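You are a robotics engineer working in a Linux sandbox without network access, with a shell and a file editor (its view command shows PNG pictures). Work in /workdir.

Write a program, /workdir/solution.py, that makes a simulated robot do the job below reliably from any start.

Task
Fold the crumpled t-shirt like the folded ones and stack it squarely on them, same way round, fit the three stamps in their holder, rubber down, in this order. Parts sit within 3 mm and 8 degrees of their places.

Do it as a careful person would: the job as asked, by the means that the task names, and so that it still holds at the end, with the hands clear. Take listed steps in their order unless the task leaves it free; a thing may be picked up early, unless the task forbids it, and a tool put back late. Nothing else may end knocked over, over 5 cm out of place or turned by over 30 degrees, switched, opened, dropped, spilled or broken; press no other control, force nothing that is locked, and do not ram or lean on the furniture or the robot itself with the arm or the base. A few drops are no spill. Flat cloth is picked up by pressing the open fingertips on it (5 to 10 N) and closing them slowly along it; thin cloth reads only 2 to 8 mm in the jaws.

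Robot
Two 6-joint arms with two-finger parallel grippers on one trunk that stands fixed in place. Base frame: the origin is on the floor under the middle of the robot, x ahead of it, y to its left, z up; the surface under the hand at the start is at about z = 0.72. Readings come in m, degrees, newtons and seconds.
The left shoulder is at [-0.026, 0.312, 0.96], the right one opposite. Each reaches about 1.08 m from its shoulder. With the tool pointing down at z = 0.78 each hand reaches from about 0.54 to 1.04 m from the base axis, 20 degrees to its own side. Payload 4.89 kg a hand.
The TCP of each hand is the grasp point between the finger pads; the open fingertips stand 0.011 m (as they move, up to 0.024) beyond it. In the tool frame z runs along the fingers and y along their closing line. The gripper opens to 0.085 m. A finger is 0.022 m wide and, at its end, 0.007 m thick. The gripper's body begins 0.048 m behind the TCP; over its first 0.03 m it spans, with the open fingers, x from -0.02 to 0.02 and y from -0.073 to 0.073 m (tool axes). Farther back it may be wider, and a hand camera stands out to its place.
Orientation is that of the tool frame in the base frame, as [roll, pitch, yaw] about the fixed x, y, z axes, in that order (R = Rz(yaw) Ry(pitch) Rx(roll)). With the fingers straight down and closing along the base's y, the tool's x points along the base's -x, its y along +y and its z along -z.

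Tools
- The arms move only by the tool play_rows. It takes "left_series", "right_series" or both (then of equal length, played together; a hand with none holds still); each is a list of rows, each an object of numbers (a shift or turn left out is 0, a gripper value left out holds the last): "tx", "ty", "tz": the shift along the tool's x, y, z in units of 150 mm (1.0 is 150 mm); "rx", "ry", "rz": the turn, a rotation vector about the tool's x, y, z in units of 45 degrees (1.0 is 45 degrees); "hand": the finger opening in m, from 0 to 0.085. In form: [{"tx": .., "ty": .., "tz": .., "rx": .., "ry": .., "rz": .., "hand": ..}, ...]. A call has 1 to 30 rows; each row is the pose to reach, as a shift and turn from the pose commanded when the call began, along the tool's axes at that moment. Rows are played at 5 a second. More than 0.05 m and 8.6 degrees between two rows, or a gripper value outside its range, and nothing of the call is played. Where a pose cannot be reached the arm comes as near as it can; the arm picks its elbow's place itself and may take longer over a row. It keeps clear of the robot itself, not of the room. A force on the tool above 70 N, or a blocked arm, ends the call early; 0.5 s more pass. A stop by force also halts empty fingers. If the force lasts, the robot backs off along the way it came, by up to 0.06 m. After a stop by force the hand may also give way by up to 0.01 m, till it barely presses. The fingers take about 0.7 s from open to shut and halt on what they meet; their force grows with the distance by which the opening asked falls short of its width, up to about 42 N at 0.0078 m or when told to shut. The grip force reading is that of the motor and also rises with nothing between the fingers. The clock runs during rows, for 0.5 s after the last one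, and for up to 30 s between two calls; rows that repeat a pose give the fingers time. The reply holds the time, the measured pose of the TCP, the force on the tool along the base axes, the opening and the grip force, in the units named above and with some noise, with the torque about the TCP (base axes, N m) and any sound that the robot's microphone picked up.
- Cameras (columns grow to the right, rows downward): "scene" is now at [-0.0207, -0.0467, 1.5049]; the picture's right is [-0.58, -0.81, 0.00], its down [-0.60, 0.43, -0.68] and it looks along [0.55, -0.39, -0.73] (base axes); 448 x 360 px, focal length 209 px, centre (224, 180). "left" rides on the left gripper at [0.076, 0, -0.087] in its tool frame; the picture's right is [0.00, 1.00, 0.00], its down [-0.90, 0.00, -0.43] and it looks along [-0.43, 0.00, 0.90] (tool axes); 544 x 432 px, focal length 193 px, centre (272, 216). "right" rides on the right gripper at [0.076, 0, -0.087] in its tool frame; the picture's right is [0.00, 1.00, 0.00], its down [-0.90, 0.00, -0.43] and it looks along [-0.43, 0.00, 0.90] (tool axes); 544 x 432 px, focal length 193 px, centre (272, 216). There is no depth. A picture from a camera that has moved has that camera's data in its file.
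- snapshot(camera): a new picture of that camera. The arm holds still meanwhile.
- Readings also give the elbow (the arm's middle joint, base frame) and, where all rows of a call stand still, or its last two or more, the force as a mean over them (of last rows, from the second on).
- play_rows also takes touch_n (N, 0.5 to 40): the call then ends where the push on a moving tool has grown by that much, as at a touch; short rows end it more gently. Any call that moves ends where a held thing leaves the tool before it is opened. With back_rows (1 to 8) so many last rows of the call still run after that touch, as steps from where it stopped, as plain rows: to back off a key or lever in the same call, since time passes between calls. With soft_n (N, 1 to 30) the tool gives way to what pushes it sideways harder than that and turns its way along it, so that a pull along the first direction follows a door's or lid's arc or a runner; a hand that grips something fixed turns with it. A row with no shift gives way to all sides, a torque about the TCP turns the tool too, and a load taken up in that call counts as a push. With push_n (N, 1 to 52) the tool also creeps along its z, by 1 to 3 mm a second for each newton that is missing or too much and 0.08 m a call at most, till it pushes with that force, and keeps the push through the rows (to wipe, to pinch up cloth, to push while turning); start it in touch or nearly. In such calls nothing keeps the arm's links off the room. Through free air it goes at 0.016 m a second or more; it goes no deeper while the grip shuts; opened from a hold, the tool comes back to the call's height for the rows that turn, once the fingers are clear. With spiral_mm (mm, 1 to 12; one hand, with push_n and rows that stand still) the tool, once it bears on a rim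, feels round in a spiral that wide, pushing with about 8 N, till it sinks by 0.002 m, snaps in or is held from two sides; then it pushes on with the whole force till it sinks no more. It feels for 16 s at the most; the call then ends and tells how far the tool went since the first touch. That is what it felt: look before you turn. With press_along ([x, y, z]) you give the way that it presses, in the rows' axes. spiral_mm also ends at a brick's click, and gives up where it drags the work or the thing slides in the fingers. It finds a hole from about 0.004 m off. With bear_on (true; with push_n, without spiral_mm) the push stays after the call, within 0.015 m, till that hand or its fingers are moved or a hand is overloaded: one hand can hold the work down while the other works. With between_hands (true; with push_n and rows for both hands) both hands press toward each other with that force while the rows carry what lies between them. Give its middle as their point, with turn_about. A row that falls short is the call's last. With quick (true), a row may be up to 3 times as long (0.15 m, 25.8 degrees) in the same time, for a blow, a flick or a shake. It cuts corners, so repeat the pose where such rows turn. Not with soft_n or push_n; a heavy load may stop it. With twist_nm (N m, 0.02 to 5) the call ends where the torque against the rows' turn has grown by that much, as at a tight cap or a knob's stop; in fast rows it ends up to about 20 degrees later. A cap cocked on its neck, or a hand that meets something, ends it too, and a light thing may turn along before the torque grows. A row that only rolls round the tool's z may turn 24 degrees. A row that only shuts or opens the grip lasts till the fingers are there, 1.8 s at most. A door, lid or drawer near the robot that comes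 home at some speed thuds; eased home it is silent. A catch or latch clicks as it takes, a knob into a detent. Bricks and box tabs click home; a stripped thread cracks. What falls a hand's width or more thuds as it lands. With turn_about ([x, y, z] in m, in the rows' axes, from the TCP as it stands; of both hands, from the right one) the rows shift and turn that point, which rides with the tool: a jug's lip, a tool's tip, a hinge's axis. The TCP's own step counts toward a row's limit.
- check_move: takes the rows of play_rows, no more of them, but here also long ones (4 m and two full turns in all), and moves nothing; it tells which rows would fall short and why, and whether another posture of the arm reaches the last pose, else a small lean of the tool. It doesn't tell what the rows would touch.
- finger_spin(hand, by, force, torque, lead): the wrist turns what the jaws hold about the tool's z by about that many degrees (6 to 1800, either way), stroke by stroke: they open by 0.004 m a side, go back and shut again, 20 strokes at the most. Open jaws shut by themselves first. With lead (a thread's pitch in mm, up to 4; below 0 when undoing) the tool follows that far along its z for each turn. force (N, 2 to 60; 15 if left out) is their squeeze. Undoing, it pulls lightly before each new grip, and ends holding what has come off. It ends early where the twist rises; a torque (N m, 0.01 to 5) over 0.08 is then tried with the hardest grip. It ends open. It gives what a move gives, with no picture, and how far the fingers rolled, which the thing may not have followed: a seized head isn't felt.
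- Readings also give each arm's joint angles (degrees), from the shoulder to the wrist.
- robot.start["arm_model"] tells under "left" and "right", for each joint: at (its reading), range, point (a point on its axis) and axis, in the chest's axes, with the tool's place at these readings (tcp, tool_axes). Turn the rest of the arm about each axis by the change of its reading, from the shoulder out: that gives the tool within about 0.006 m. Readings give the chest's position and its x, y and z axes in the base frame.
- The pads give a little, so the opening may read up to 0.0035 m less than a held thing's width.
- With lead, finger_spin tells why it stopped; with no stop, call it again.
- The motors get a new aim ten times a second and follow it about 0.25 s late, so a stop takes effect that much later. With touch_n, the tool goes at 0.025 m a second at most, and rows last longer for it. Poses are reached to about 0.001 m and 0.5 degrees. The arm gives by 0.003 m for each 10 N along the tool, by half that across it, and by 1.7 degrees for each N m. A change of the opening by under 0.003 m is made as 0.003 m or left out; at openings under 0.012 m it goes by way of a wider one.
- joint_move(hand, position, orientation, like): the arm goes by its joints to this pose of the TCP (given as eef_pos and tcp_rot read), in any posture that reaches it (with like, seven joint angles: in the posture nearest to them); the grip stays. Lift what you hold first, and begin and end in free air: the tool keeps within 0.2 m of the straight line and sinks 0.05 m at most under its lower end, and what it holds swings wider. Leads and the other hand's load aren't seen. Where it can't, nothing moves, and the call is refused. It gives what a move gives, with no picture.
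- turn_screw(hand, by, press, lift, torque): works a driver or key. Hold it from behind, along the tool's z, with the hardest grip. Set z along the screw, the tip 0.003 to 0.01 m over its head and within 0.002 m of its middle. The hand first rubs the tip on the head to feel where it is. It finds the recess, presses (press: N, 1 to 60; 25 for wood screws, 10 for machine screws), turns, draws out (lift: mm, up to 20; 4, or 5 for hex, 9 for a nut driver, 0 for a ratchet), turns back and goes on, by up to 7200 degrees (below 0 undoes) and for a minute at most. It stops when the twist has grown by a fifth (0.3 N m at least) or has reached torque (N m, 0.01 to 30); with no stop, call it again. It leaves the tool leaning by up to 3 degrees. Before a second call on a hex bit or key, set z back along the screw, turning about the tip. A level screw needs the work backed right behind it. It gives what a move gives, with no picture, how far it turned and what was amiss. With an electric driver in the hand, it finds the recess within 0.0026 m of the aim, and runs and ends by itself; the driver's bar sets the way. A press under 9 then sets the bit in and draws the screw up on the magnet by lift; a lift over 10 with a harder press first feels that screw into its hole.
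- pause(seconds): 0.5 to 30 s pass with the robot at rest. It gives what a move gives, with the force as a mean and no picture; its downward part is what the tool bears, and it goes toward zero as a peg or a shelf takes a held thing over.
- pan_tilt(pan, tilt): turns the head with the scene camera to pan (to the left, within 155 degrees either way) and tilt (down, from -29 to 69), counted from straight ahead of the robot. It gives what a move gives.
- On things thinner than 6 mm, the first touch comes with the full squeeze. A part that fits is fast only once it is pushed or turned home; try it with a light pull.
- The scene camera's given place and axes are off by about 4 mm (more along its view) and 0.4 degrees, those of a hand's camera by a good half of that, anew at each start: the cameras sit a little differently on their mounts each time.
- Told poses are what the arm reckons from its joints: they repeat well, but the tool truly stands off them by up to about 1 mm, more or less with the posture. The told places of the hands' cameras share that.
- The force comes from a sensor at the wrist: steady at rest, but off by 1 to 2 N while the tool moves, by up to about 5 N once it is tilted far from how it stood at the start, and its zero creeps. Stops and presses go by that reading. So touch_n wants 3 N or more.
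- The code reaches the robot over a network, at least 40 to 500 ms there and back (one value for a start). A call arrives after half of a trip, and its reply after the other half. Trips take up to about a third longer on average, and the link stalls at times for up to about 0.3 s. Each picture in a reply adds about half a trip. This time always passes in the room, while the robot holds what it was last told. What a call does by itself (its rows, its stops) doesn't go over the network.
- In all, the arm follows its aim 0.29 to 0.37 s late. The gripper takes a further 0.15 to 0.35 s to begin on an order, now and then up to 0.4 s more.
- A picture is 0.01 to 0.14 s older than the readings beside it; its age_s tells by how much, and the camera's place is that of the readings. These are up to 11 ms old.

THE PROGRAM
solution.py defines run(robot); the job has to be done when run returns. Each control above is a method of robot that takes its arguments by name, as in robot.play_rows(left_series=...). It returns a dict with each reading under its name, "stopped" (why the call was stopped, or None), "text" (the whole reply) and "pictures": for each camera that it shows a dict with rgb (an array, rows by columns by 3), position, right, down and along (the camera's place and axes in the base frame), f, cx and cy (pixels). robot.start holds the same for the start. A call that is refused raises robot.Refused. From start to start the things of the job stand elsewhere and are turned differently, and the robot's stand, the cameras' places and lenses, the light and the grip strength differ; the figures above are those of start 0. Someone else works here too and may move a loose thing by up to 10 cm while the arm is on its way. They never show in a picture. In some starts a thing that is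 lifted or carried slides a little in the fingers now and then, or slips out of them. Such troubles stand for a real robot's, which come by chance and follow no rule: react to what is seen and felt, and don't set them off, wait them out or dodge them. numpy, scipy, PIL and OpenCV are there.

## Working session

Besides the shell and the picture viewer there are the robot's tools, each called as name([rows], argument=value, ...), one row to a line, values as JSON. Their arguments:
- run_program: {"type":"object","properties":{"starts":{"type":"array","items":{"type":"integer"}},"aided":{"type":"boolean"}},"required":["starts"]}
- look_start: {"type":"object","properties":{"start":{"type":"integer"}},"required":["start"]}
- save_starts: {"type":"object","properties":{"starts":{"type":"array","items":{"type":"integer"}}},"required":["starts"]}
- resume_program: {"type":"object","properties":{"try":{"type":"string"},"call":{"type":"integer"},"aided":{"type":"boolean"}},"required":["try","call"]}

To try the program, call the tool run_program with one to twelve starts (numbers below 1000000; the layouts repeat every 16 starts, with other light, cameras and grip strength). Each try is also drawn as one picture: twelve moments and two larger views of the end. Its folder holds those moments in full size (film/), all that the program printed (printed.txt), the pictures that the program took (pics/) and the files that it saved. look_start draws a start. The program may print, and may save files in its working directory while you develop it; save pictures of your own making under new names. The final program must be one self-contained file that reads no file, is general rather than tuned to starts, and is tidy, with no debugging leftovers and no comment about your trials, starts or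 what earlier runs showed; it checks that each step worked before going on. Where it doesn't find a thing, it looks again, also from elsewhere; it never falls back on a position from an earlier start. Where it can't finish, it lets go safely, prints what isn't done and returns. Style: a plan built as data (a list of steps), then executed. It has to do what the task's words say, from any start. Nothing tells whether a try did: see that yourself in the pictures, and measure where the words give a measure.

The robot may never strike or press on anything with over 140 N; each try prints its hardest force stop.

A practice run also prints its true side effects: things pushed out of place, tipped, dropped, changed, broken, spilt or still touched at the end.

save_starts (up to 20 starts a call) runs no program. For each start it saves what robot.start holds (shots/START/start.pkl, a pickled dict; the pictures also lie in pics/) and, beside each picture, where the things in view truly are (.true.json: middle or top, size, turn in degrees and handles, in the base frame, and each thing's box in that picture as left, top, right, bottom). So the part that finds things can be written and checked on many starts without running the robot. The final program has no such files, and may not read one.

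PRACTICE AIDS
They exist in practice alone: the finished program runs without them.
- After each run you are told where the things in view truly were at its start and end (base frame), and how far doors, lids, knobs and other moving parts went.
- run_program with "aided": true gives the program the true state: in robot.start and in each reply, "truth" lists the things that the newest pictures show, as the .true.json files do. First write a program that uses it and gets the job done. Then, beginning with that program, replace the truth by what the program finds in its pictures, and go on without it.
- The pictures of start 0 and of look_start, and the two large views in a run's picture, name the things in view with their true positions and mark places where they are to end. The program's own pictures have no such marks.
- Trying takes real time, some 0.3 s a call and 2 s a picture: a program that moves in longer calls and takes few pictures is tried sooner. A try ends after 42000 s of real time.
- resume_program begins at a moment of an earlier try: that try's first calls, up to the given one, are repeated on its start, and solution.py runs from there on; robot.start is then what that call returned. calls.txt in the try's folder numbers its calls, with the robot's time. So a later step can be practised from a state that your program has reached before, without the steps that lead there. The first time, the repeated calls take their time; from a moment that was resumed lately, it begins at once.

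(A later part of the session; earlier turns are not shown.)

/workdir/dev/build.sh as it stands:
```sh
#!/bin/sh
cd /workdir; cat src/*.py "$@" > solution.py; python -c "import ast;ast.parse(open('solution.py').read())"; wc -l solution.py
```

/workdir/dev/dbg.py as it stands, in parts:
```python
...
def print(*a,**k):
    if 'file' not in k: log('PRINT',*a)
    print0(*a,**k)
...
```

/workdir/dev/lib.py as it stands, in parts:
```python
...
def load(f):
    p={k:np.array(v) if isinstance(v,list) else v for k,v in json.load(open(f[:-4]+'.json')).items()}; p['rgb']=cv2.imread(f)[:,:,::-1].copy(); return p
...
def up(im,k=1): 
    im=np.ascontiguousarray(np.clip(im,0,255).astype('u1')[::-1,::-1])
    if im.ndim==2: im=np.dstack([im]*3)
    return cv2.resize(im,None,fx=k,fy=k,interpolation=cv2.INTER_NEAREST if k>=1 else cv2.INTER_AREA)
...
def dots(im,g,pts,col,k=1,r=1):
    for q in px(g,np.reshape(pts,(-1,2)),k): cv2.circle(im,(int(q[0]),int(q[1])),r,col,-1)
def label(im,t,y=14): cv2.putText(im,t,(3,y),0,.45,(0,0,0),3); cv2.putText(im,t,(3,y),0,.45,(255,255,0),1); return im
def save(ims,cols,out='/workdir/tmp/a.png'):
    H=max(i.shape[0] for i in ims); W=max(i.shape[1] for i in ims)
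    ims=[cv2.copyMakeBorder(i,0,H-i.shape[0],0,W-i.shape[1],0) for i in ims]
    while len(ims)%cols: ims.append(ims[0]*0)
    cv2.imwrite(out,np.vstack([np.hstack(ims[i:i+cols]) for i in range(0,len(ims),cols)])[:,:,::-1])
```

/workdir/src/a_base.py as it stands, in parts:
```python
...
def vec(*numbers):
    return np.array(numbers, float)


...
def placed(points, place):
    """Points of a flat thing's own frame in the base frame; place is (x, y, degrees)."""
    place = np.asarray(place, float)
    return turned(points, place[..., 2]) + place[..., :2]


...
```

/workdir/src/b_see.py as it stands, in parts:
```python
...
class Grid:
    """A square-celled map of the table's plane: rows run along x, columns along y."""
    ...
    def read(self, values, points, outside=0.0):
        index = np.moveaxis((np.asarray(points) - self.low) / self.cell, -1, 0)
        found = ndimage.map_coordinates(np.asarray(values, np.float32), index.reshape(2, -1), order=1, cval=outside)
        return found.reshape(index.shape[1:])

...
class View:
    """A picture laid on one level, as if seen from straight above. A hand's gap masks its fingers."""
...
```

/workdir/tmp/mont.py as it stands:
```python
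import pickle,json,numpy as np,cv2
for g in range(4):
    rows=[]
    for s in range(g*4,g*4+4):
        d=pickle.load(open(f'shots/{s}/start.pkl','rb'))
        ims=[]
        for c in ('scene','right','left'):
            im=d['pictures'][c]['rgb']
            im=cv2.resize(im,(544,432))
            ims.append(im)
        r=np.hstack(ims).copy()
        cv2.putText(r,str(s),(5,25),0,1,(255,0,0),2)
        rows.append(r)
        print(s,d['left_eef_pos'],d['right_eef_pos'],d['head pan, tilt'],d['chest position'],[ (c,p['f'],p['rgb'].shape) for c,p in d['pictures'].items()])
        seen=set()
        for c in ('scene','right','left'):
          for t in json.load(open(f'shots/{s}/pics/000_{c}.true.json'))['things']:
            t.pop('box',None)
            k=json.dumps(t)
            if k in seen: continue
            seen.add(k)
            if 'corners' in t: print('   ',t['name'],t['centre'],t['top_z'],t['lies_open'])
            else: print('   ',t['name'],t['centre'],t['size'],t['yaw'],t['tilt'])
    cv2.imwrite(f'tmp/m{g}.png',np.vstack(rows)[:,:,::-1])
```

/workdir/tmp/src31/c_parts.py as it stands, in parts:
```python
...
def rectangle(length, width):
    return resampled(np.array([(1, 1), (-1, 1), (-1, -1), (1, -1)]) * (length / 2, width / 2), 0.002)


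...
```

```bash
cd /workdir; printf '\nCAP=600\n' > dev/e32.py; sh dev/build.sh dev/dbg.py dev/e32.py; cp -r src tmp/src32
```

```text
2211 solution.py
```

run_program(starts=[169,173,162,172,166,163,160,161,170,174,175,165])

```text
start 169: the program ran to its end; ended at 589 s after 214 calls; force stops 0; side effects: none; picture: runs/032_start169/film.png
truly, at the start (base frame, m): blue t-shirt middle [0.364, -0.062, 0.755], its own corners (two of the hem, then the upper outer ends) [[0.318, -0.063, 0.723], [0.358, -0.074, 0.721], [0.402, -0.139, 0.721], [0.355, 0.042, 0.721]], the middle of its top edge [0.418, -0.053, 0.726], 21% lying open; square stamp middle [0.424, 0.517, 0.736], turned -64.0 degrees; round stamp middle [0.523, 0.738, 0.736], turned -113.0 degrees; oblong stamp middle [0.55, 0.418, 0.736], turned 35.0 degrees; folded blue t-shirt middle [0.333, 0.703, 0.751], turned -89.0 degrees; gift crate leaflet middle [0.641, -0.23, 0.853], turned 90.0 degrees; short divider middle [0.83, -0.075, 0.751], turned 180.0 degrees; short divider middle [0.83, -0.135, 0.751], turned 180.0 degrees; long divider middle [0.875, -0.195, 0.751], turned 180.0 degrees
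truly, at the end (base frame, m): blue t-shirt middle [0.325, 0.695, 0.777], its own corners (two of the hem, then the upper outer ends) [[0.394, 0.781, 0.763], [0.409, 0.648, 0.764], [0.339, 0.664, 0.777], [0.335, 0.734, 0.767]], the middle of its top edge [0.448, 0.712, 0.763], 28% lying open; square stamp middle [0.604, 0.773, 0.742], turned -90.0 degrees; round stamp middle [0.605, 0.695, 0.742], turned -113.0 degrees; oblong stamp middle [0.604, 0.62, 0.742], turned 90.0 degrees
fold in the other side: a move ended early (out of reach)
fit the square stamp: the square stamp is not where it was seen
All steps are done.

start 173: the program ran to its end; ended at 623 s after 203 calls; force stops 0; side effects: none; picture: runs/032_start173/film.png
truly, at the start (base frame, m): blue t-shirt middle [0.355, -0.019, 0.755], its own corners (two of the hem, then the upper outer ends) [[0.311, -0.006, 0.723], [0.346, -0.028, 0.721], [0.369, -0.103, 0.721], [0.377, 0.083, 0.721]], the middle of its top edge [0.41, -0.026, 0.727], 21% lying open; square stamp middle [0.584, 0.48, 0.736], turned -152.0 degrees; round stamp middle [0.522, 0.744, 0.736], turned -80.0 degrees; oblong stamp middle [0.47, 0.445, 0.736], turned -130.0 degrees; folded blue t-shirt middle [0.333, 0.703, 0.751], turned -89.0 degrees; folded blue t-shirt middle [0.344, 0.696, 0.73], turned -91.0 degrees; gift crate leaflet middle [0.641, -0.23, 0.853], turned 90.0 degrees
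truly, at the end (base frame, m): blue t-shirt middle [0.335, 0.701, 0.776], its own corners (two of the hem, then the upper outer ends) [[0.402, 0.797, 0.763], [0.406, 0.653, 0.766], [0.339, 0.658, 0.775], [0.362, 0.76, 0.779]], the middle of its top edge [0.454, 0.71, 0.753], 29% lying open; square stamp middle [0.604, 0.774, 0.742], turned -180.0 degrees; round stamp middle [0.605, 0.695, 0.742], turned -80.0 degrees; oblong stamp middle [0.605, 0.621, 0.742], turned -89.0 degrees
All steps are done.

start 162: the program ran to its end; ended at 388 s after 150 calls; force stops 0; side effects: none; picture: runs/032_start162/film.png
truly, at the start (base frame, m): blue t-shirt middle [0.385, -0.039, 0.755], its own corners (two of the hem, then the upper outer ends) [[0.339, -0.042, 0.723], [0.379, -0.051, 0.721], [0.426, -0.114, 0.721], [0.372, 0.064, 0.721]], the middle of its top edge [0.439, -0.029, 0.726], 21% lying open; square stamp middle [0.56, 0.57, 0.736], turned -78.0 degrees; round stamp middle [0.568, 0.74, 0.736], turned -101.0 degrees; oblong stamp middle [0.68, 0.457, 0.736], turned 18.0 degrees; folded blue t-shirt middle [0.382, 0.668, 0.751], turned -86.0 degrees; folded blue t-shirt middle [0.395, 0.663, 0.73], turned -89.0 degrees
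truly, at the end (base frame, m): blue t-shirt middle [0.378, 0.657, 0.776], its own corners (two of the hem, then the upper outer ends) [[0.44, 0.736, 0.767], [0.453, 0.626, 0.772], [0.407, 0.667, 0.779], [0.408, 0.73, 0.779]], the middle of its top edge [0.497, 0.66, 0.763], 28% lying open; square stamp middle [0.655, 0.725, 0.742], turned -90.0 degrees; round stamp middle [0.655, 0.645, 0.742], turned -102.0 degrees; oblong stamp middle [0.656, 0.571, 0.742], turned 90.0 degrees
All steps are done.

start 172: the program ran to its end; ended at 575 s after 204 calls; force stops 0; side effects: none; picture: runs/032_start172/film.png
truly, at the start (base frame, m): blue t-shirt middle [0.462, -0.009, 0.755], its own corners (two of the hem, then the upper outer ends) [[0.416, -0.017, 0.723], [0.458, -0.021, 0.721], [0.512, -0.078, 0.721], [0.436, 0.092, 0.721]], the middle of its top edge [0.514, 0.009, 0.727], 20% lying open; square stamp middle [0.504, 0.436, 0.736], turned 160.0 degrees; round stamp middle [0.575, 0.737, 0.736], turned -90.0 degrees; oblong stamp middle [0.585, 0.549, 0.736], turned 137.0 degrees; folded blue t-shirt middle [0.383, 0.653, 0.751], turned -89.0 degrees; folded blue t-shirt middle [0.394, 0.646, 0.73], turned -91.0 degrees; gift crate leaflet middle [0.691, -0.28, 0.853], turned 90.0 degrees
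truly, at the end (base frame, m): blue t-shirt middle [0.38, 0.658, 0.775], its own corners (two of the hem, then the upper outer ends) [[0.45, 0.756, 0.768], [0.46, 0.612, 0.765], [0.387, 0.628, 0.779], [0.405, 0.661, 0.766]], the middle of its top edge [0.501, 0.657, 0.761], 28% lying open; square stamp middle [0.656, 0.725, 0.742], turned -180.0 degrees; round stamp middle [0.655, 0.645, 0.742], turned -90.0 degrees; oblong stamp middle [0.655, 0.57, 0.742], turned 90.0 degrees
fit the square stamp: the square stamp is not where it was seen
All steps are done.

start 166: the program ran to its end; ended at 545 s after 237 calls; force stops 0; side effects: none; picture: runs/032_start166/film.png
truly, at the start (base frame, m): blue t-shirt middle [0.852, -0.318, 0.755], its own corners (two of the hem, then the upper outer ends) [[0.816, -0.346, 0.723], [0.854, -0.331, 0.721], [0.928, -0.357, 0.721], [0.783, -0.24, 0.721]], the middle of its top edge [0.891, -0.279, 0.726], 21% lying open; square stamp middle [0.684, 0.273, 0.736], turned -48.0 degrees; round stamp middle [0.445, 0.363, 0.736], turned -51.0 degrees; oblong stamp middle [0.535, 0.168, 0.736], turned -61.0 degrees; gift crate middle [0.845, 0.548, 0.741], turned 135.0 degrees
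truly, at the end (base frame, m): blue t-shirt middle [0.327, 0.19, 0.777], its own corners (two of the hem, then the upper outer ends) [[0.334, 0.281, 0.769], [0.429, 0.208, 0.774], [0.348, 0.198, 0.781], [0.346, 0.194, 0.769]], the middle of its top edge [0.411, 0.271, 0.763], 27% lying open; square stamp middle [0.482, 0.444, 0.742], turned -45.0 degrees; round stamp middle [0.537, 0.389, 0.742], turned -51.0 degrees; oblong stamp middle [0.59, 0.336, 0.742], turned -45.0 degrees
All steps are done.

start 163: the program ran to its end; ended at 627 s after 298 calls; force stops 0; side effects: none; picture: runs/032_start163/film.png
truly, at the start (base frame, m): blue t-shirt middle [0.429, -0.774, 0.755], its own corners (two of the hem, then the upper outer ends) [[0.385, -0.789, 0.723], [0.427, -0.787, 0.721], [0.488, -0.835, 0.721], [0.388, -0.678, 0.721]], the middle of its top edge [0.478, -0.749, 0.727], 21% lying open; square stamp middle [0.573, -0.381, 0.736], turned 99.0 degrees; round stamp middle [0.568, -0.068, 0.736], turned -85.0 degrees; oblong stamp middle [0.571, -0.22, 0.736], turned 106.0 degrees; folded blue t-shirt middle [0.383, -0.147, 0.751], turned -89.0 degrees; folded blue t-shirt middle [0.394, -0.154, 0.73], turned -91.0 degrees
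truly, at the end (base frame, m): blue t-shirt middle [0.372, -0.146, 0.776], its own corners (two of the hem, then the upper outer ends) [[0.472, -0.103, 0.768], [0.464, -0.202, 0.772], [0.437, -0.128, 0.775], [0.423, -0.174, 0.773]], the middle of its top edge [0.481, -0.138, 0.763], 27% lying open; square stamp middle [0.654, -0.075, 0.742], turned 90.0 degrees; round stamp middle [0.733, -0.218, 0.744], turned -92.0 degrees; oblong stamp middle [0.655, -0.23, 0.742], turned 90.0 degrees
fit the round stamp: it slipped out of the fingers
fit the round stamp: a move ended early (stopped in row 6 (right hand): the held thing left the tool; the commanded pose is now the measured one)
fit the round stamp: the fingers do not hold the round stamp squarely
fit the round stamp: the fingers do not hold the round stamp squarely
fit the round stamp: the fingers do not hold the round stamp squarely
fit the round stamp: the fingers do not hold the round stamp squarely
fit the round stamp: the fingers do not hold the round stamp squarely
fit the round stamp: the fingers do not hold the round stamp squarely
fit the round stamp: the fingers do not hold the round stamp squarely
fit the round stamp: the fingers do not hold the round stamp squarely
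fit the oblong stamp: the oblong stamp does not sit in its pocket
Not done: fit the round stamp

start 160: the program ran to its end; ended at 515 s after 180 calls; force stops 0; side effects: none; picture: runs/032_start160/film.png
truly, at the start (base frame, m): blue t-shirt middle [0.462, -0.886, 0.755], its own corners (two of the hem, then the upper outer ends) [[0.417, -0.899, 0.723], [0.459, -0.899, 0.721], [0.518, -0.95, 0.721], [0.425, -0.788, 0.721]], the middle of its top edge [0.512, -0.863, 0.726], 20% lying open; square stamp middle [0.444, -0.35, 0.736], turned 171.0 degrees; round stamp middle [0.57, -0.093, 0.736], turned -84.0 degrees; oblong stamp middle [0.559, -0.271, 0.736], turned -21.0 degrees; folded blue t-shirt middle [0.376, -0.15, 0.751], turned -89.0 degrees; folded blue t-shirt middle [0.387, -0.157, 0.73], turned -91.0 degrees
truly, at the end (base frame, m): blue t-shirt middle [0.374, -0.147, 0.776], its own corners (two of the hem, then the upper outer ends) [[0.449, -0.082, 0.764], [0.442, -0.203, 0.778], [0.427, -0.105, 0.78], [0.404, -0.167, 0.774]], the middle of its top edge [0.494, -0.133, 0.761], 29% lying open; square stamp middle [0.654, -0.075, 0.742], turned -180.0 degrees; round stamp middle [0.655, -0.155, 0.742], turned -84.0 degrees; oblong stamp middle [0.656, -0.228, 0.742], turned -90.0 degrees
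fit the square stamp: a move ended early (stopped in row 5 (right hand): the held thing left the tool; the commanded pose is now the measured one)
All steps are done.

start 161: the program ran to its end; ended at 376 s after 158 calls; force stops 0; side effects: none; picture: runs/032_start161/film.png
truly, at the start (base frame, m): blue t-shirt middle [0.362, -0.058, 0.755], its own corners (two of the hem, then the upper outer ends) [[0.321, -0.079, 0.723], [0.362, -0.072, 0.721], [0.43, -0.11, 0.721], [0.308, 0.031, 0.721]], the middle of its top edge [0.407, -0.027, 0.727], 21% lying open; square stamp middle [0.479, 0.431, 0.736], turned 176.0 degrees; round stamp middle [0.515, 0.659, 0.736], turned -97.0 degrees; oblong stamp middle [0.515, 0.524, 0.736], turned 156.0 degrees; folded blue t-shirt middle [0.333, 0.603, 0.751], turned -89.0 degrees; folded blue t-shirt middle [0.344, 0.596, 0.73], turned -91.0 degrees
truly, at the end (base frame, m): blue t-shirt middle [0.31, 0.604, 0.775], its own corners (two of the hem, then the upper outer ends) [[0.409, 0.658, 0.768], [0.403, 0.557, 0.766], [0.317, 0.6, 0.783], [0.305, 0.641, 0.772]], the middle of its top edge [0.425, 0.613, 0.763], 28% lying open; square stamp middle [0.606, 0.674, 0.742], turned 180.0 degrees; round stamp middle [0.605, 0.595, 0.742], turned -97.0 degrees; oblong stamp middle [0.604, 0.521, 0.742], turned 90.0 degrees
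fit the oblong stamp: the oblong stamp is not where it was seen
All steps are done.

start 170: the program ran to its end; ended at 513 s after 204 calls; force stops 0; side effects: gc leaflet was pushed out of place; picture: runs/032_start170/film.png
truly, at the start (base frame, m): blue t-shirt middle [0.344, -0.027, 0.755], its own corners (two of the hem, then the upper outer ends) [[0.298, -0.021, 0.723], [0.336, -0.037, 0.721], [0.371, -0.108, 0.721], [0.35, 0.078, 0.721]], the middle of its top edge [0.399, -0.026, 0.726], 21% lying open; square stamp middle [0.608, 0.462, 0.736], turned 132.0 degrees; round stamp middle [0.467, 0.739, 0.736], turned -77.0 degrees; oblong stamp middle [0.465, 0.614, 0.736], turned -21.0 degrees; folded blue t-shirt middle [0.283, 0.653, 0.751], turned -89.0 degrees; folded blue t-shirt middle [0.294, 0.646, 0.73], turned -91.0 degrees; short divider middle [0.78, -0.125, 0.751], turned 180.0 degrees; gift crate leaflet middle [0.591, -0.28, 0.853], turned 90.0 degrees; red towel middle [0.874, 0.144, 0.745], its own corners [[0.903, 0.137, 0.724], [0.836, 0.209, 0.724], [0.862, 0.068, 0.759], [0.931, 0.014, 0.724]], 23% lying open; short divider middle [0.78, -0.185, 0.751], turned 180.0 degrees
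truly, at the end (base frame, m): blue t-shirt middle [0.272, 0.647, 0.777], its own corners (two of the hem, then the upper outer ends) [[0.361, 0.708, 0.769], [0.353, 0.602, 0.767], [0.298, 0.626, 0.782], [0.31, 0.679, 0.773]], the middle of its top edge [0.386, 0.638, 0.763], 26% lying open; square stamp middle [0.555, 0.725, 0.742], turned 90.0 degrees; round stamp middle [0.555, 0.645, 0.742], turned -77.0 degrees; oblong stamp middle [0.554, 0.571, 0.742], turned -90.0 degrees
fit the square stamp: the stamp has shifted in the fingers
All steps are done.

start 174: the program ran to its end; ended at 511 s after 208 calls; force stops 0; side effects: none; picture: runs/032_start174/film.png
truly, at the start (base frame, m): blue t-shirt middle [0.41, -0.075, 0.755], its own corners (two of the hem, then the upper outer ends) [[0.364, -0.077, 0.723], [0.404, -0.087, 0.721], [0.45, -0.151, 0.721], [0.398, 0.028, 0.721]], the middle of its top edge [0.464, -0.065, 0.726], 21% lying open; square stamp middle [0.532, 0.336, 0.736], turned -26.0 degrees; round stamp middle [0.512, 0.667, 0.736], turned -88.0 degrees; oblong stamp middle [0.52, 0.607, 0.736], turned 100.0 degrees; folded blue t-shirt middle [0.33, 0.577, 0.751], turned -86.0 degrees; folded blue t-shirt middle [0.344, 0.572, 0.73], turned -89.0 degrees; gift crate leaflet middle [0.641, -0.33, 0.853], turned 90.0 degrees; short divider middle [0.83, -0.175, 0.751], turned 180.0 degrees
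truly, at the end (base frame, m): blue t-shirt middle [0.319, 0.578, 0.776], its own corners (two of the hem, then the upper outer ends) [[0.402, 0.654, 0.769], [0.393, 0.534, 0.764], [0.354, 0.532, 0.782], [0.354, 0.603, 0.767]], the middle of its top edge [0.437, 0.581, 0.763], 28% lying open; square stamp middle [0.605, 0.674, 0.742], turned 0.0 degrees; round stamp middle [0.605, 0.595, 0.742], turned -88.0 degrees; oblong stamp middle [0.605, 0.52, 0.742], turned 90.0 degrees
fit the oblong stamp: the fingers do not hold the oblong stamp squarely
All steps are done.

start 175: the program ran to its end; ended at 524 s after 198 calls; force stops 0; side effects: none; picture: runs/032_start175/film.png
truly, at the start (base frame, m): blue t-shirt middle [0.326, -0.047, 0.755], its own corners (two of the hem, then the upper outer ends) [[0.28, -0.042, 0.723], [0.319, -0.057, 0.721], [0.355, -0.127, 0.721], [0.329, 0.058, 0.721]], the middle of its top edge [0.381, -0.044, 0.726], 21% lying open; square stamp middle [0.588, 0.328, 0.736], turned 171.0 degrees; round stamp middle [0.523, 0.706, 0.736], turned -83.0 degrees; oblong stamp middle [0.523, 0.525, 0.736], turned 13.0 degrees; folded blue t-shirt middle [0.333, 0.603, 0.751], turned -89.0 degrees; folded blue t-shirt middle [0.344, 0.596, 0.73], turned -91.0 degrees
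truly, at the end (base frame, m): blue t-shirt middle [0.33, 0.609, 0.775], its own corners (two of the hem, then the upper outer ends) [[0.403, 0.648, 0.767], [0.409, 0.57, 0.768], [0.367, 0.568, 0.772], [0.357, 0.651, 0.774]], the middle of its top edge [0.449, 0.611, 0.761], 28% lying open; square stamp middle [0.604, 0.675, 0.742], turned 180.0 degrees; round stamp middle [0.605, 0.595, 0.742], turned -83.0 degrees; oblong stamp middle [0.604, 0.521, 0.742], turned 90.0 degrees
fit the square stamp: the square stamp is not where it was seen
All steps are done.

start 165: the program ran to its end; ended at 405 s after 161 calls; force stops 0; side effects: none; picture: runs/032_start165/film.png
truly, at the start (base frame, m): blue t-shirt middle [0.376, -0.895, 0.755], its own corners (two of the hem, then the upper outer ends) [[0.33, -0.886, 0.723], [0.367, -0.905, 0.721], [0.397, -0.978, 0.721], [0.388, -0.792, 0.721]], the middle of its top edge [0.431, -0.898, 0.726], 20% lying open; square stamp middle [0.674, -0.326, 0.736], turned 61.0 degrees; round stamp middle [0.574, -0.062, 0.736], turned -96.0 degrees; oblong stamp middle [0.574, -0.209, 0.736], turned 69.0 degrees; folded blue t-shirt middle [0.383, -0.147, 0.751], turned -89.0 degrees; folded blue t-shirt middle [0.394, -0.154, 0.73], turned -91.0 degrees
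truly, at the end (base frame, m): blue t-shirt middle [0.385, -0.145, 0.775], its own corners (two of the hem, then the upper outer ends) [[0.455, -0.085, 0.771], [0.467, -0.201, 0.766], [0.421, -0.108, 0.778], [0.425, -0.093, 0.773]], the middle of its top edge [0.502, -0.146, 0.754], 27% lying open; square stamp middle [0.655, -0.076, 0.742], turned 90.0 degrees; round stamp middle [0.655, -0.155, 0.742], turned -93.0 degrees; oblong stamp middle [0.655, -0.229, 0.742], turned 90.0 degrees
All steps are done.
```

```bash
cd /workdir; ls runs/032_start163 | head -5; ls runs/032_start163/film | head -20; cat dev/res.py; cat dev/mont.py
```

```text
calls.txt
film
film.png
log.txt
pics
00_0s.png
01_51s.png
02_79s.png
03_103s.png
04_135s.png
05_176s.png
06_222s.png
07_280s.png
08_348s.png
09_410s.png
10_508s.png
11_627s.png
# res.py run...: top view + peeks of resume experiments
exec(open('/workdir/dev/lib.py').read())
import re
class G2:
    def __init__(s,pl,h,c): g=Grid((-.107-h,-h),(-.107+h,h),c); s.own=g; s.points=placed(g.points,pl); s.cell=c
ims=[]; N=int(os.environ.get('N',4))
for run,d in [(r,d) for r in sys.argv[1:] for d in sorted(glob.glob("/workdir/runs/%03d_start%s"%(int(r.split(":")[0]),r.split(":")[1] if ":" in r else "*")))]:
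    row=[]; run=d.split("start")[1]
    S={int(l.split()[1]):l for l in open(d+'/log.txt').read().split('\n') if l.startswith('SEEN')}
    for f in sorted(glob.glob(d+'/s*_seen*png')+glob.glob(d+'/s*peek*png')):
        p=load(f); n=int(os.path.basename(f)[1:4])
        if 'peek' in f:
            if os.environ.get('OB')=='0': continue
            u,v=project(p,p['own'][:,:2].mean(0),p['own'][:,2].mean()+.03); w=110 if 'scene' in f else 330; im=cv2.resize(cv2.getRectSubPix(p['rgb'],(w,w),(float(u),float(v))),(320,320),interpolation=cv2.INTER_CUBIC); t=''
        elif n in S:
            l=S[n]; pl=vec(*eval(re.search(r'\[.*?\]',l)[0])); z=float(l.split(']')[1].split()[0]); t=l.split()[2]+' '+l.split('thick')[1].split('fit')[0].replace('share ','')
            g=G2(pl,.16,.001); im=up(View(p,g,z+.02).rgb); dots(im,g.own,rectangle(.229,.189)[0][::3]+(-.109,0),(255,0,0),1,0)
            for q,col in zip(p.get('own',[]),((255,0,0),(255,128,0),(0,255,0),(0,255,255),(255,0,255))): dots(im,g.own,unplaced(q[:2],pl),col,1,2)
        else: continue
        row.append(label(np.ascontiguousarray(im[:320,:320]),'%s:%s %s'%(run,n,t)))
    while len(row)%N and not os.environ.get('PACK'): row.append(row[0]*0)
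    ims+=row
save(ims,N)
import sys,cv2,numpy as np,os
# usage: mont.py out cols scale files...
out,cols,sc=sys.argv[1],int(sys.argv[2]),float(sys.argv[3])
ims=[]
for f in sys.argv[4:]:
    im=cv2.imread(f)
    if not ims: W,H=int(im.shape[1]*sc),int(im.shape[0]*sc)
    k=min(W/im.shape[1],H/im.shape[0])
    im=cv2.resize(im,(min(W,round(im.shape[1]*k)),min(H,round(im.shape[0]*k))),interpolation=cv2.INTER_CUBIC if k>1 else cv2.INTER_AREA)
    im=cv2.copyMakeBorder(im,0,H-im.shape[0],0,W-im.shape[1],0)
    p=f.split('/'); lab=(p[1][:3]+' ' if p[0]=='runs' else '')+os.path.basename(f)[:-4]
    cv2.putText(im,lab,(3,14),0,.5,(0,0,0),3); cv2.putText(im,lab,(3,14),0,.5,(0,255,255),1); ims.append(im)
while len(ims)%cols: ims.append(ims[0]*0)
cv2.imwrite(out,np.vstack([np.hstack(ims[i:i+cols]) for i in range(0,len(ims),cols)]))
```

```bash
cd /workdir; cat dev/lib.py | head -40; cat > dev/fin.py <<'E'
# fin.py run: last view of each stack against the pile's true box
exec(open('/workdir/dev/lib.py').read())
PILES={1:(.333,.603,-89),15:(.333,.603,-89),2:(.382,.668,-86),9:(.333,.703,-89),13:(.333,.703,-89),10:(.283,.653,-89),12:(.383,.653,-89),14:(.33,.577,-86),0:(.376,-.15,-89),3:(.383,-.147,-89),5:(.383,-.147,-89)}
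for f in glob.glob('/workdir/shots/*/*.true.json')+glob.glob('/workdir/shots/*/pics/*.true.json'):
    L=int(f.split('shots/')[1].split('/')[0])%16
    j=json.load(open(f)); j=j if isinstance(j,list) else j.get('things',j.get('truth',[]))
    for t in j:
        if t['name']=='folded blue t-shirt' and t['centre'][2]>.74: PILES.setdefault(L,(*t['centre'][:2],t['yaw']))
print(PILES)
class G2:
    def __init__(s,pl,h,c): g=Grid((-h,-h),(h,h),c); s.own=g; s.points=placed(g.points,pl); s.cell=c
ims=[]
for d in [d for r in sys.argv[1:] for d in sorted(glob.glob("/workdir/runs/%03d_start%s"%(int(r.split(":")[0]),r.split(":")[1] if ":" in r else "*")))]:
    st=int(d.split('start')[1]); fs=sorted(glob.glob(d+'/s*stack_seen*png'))
    if not fs or st%16 not in PILES: print('none',st); continue
    p=load(fs[-1]); pl=vec(*PILES[st%16])+(0,0,90)
    g=G2(pl,.17,.0007); im=up(View(p,g,.778).rgb); dots(im,g.own,rectangle(.229,.189)[0][::2],(255,0,0),1,0)
    ims.append(label(np.ascontiguousarray(im),str(st)))
save(ims,4)
E
sh dev/build.sh; python dev/fin.py 32
```

```text
import glob,json,sys,pickle,os,time
for f in sorted(glob.glob('/workdir/src/*.py')): exec(compile(open(f).read(),f,'exec'))
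np.set_printoptions(precision=4,suppress=True,linewidth=200)
def load(f):
    p={k:np.array(v) if isinstance(v,list) else v for k,v in json.load(open(f[:-4]+'.json')).items()}; p['rgb']=cv2.imread(f)[:,:,::-1].copy(); return p
def shot(run,s,pat): return sorted(glob.glob(f'/workdir/runs/{run:03d}_start{s}/s*{pat}*png'))
def truth(f): return json.load(open(os.path.dirname(f)+'/true'+os.path.basename(f)[1:4]+'.json'))
def up(im,k=1): 
    im=np.ascontiguousarray(np.clip(im,0,255).astype('u1')[::-1,::-1])
    if im.ndim==2: im=np.dstack([im]*3)
    return cv2.resize(im,None,fx=k,fy=k,interpolation=cv2.INTER_NEAREST if k>=1 else cv2.INTER_AREA)
def px(g,p,k=1):
    n=np.array(g.points.shape[:2]); i=(n-.5-(np.asarray(p)-g.low)/g.cell)*k
    return np.round(i[...,::-1]).astype(int)
def dots(im,g,pts,col,k=1,r=1):
    for q in px(g,np.reshape(pts,(-1,2)),k): cv2.circle(im,(int(q[0]),int(q[1])),r,col,-1)
def label(im,t,y=14): cv2.putText(im,t,(3,y),0,.45,(0,0,0),3); cv2.putText(im,t,(3,y),0,.45,(255,255,0),1); return im
def save(ims,cols,out='/workdir/tmp/a.png'):
    H=max(i.shape[0] for i in ims); W=max(i.shape[1] for i in ims)
    ims=[cv2.copyMakeBorder(i,0,H-i.shape[0],0,W-i.shape[1],0) for i in ims]
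    while len(ims)%cols: ims.append(ims[0]*0)
    cv2.imwrite(out,np.vstack([np.hstack(ims[i:i+cols]) for i in range(0,len(ims),cols)])[:,:,::-1])
2134 solution.py
{1: (0.333, 0.603, -89), 15: (0.333, 0.603, -89), 2: (0.382, 0.668, -86), 9: (0.333, 0.703, -89), 13: (0.333, 0.703, -89), 10: (0.283, 0.653, -89), 12: (0.383, 0.653, -89), 14: (0.33, 0.577, -86), 0: (0.376, -0.15, -89), 3: (0.383, -0.147, -89), 5: (0.383, -0.147, -89), 8: (0.378, 0.56, -87.0), 11: (0.38, 0.557, -90.0), 7: (0.383, -0.147, -89.0), 4: (0.385, -0.129, -84.0)}
none 166
```

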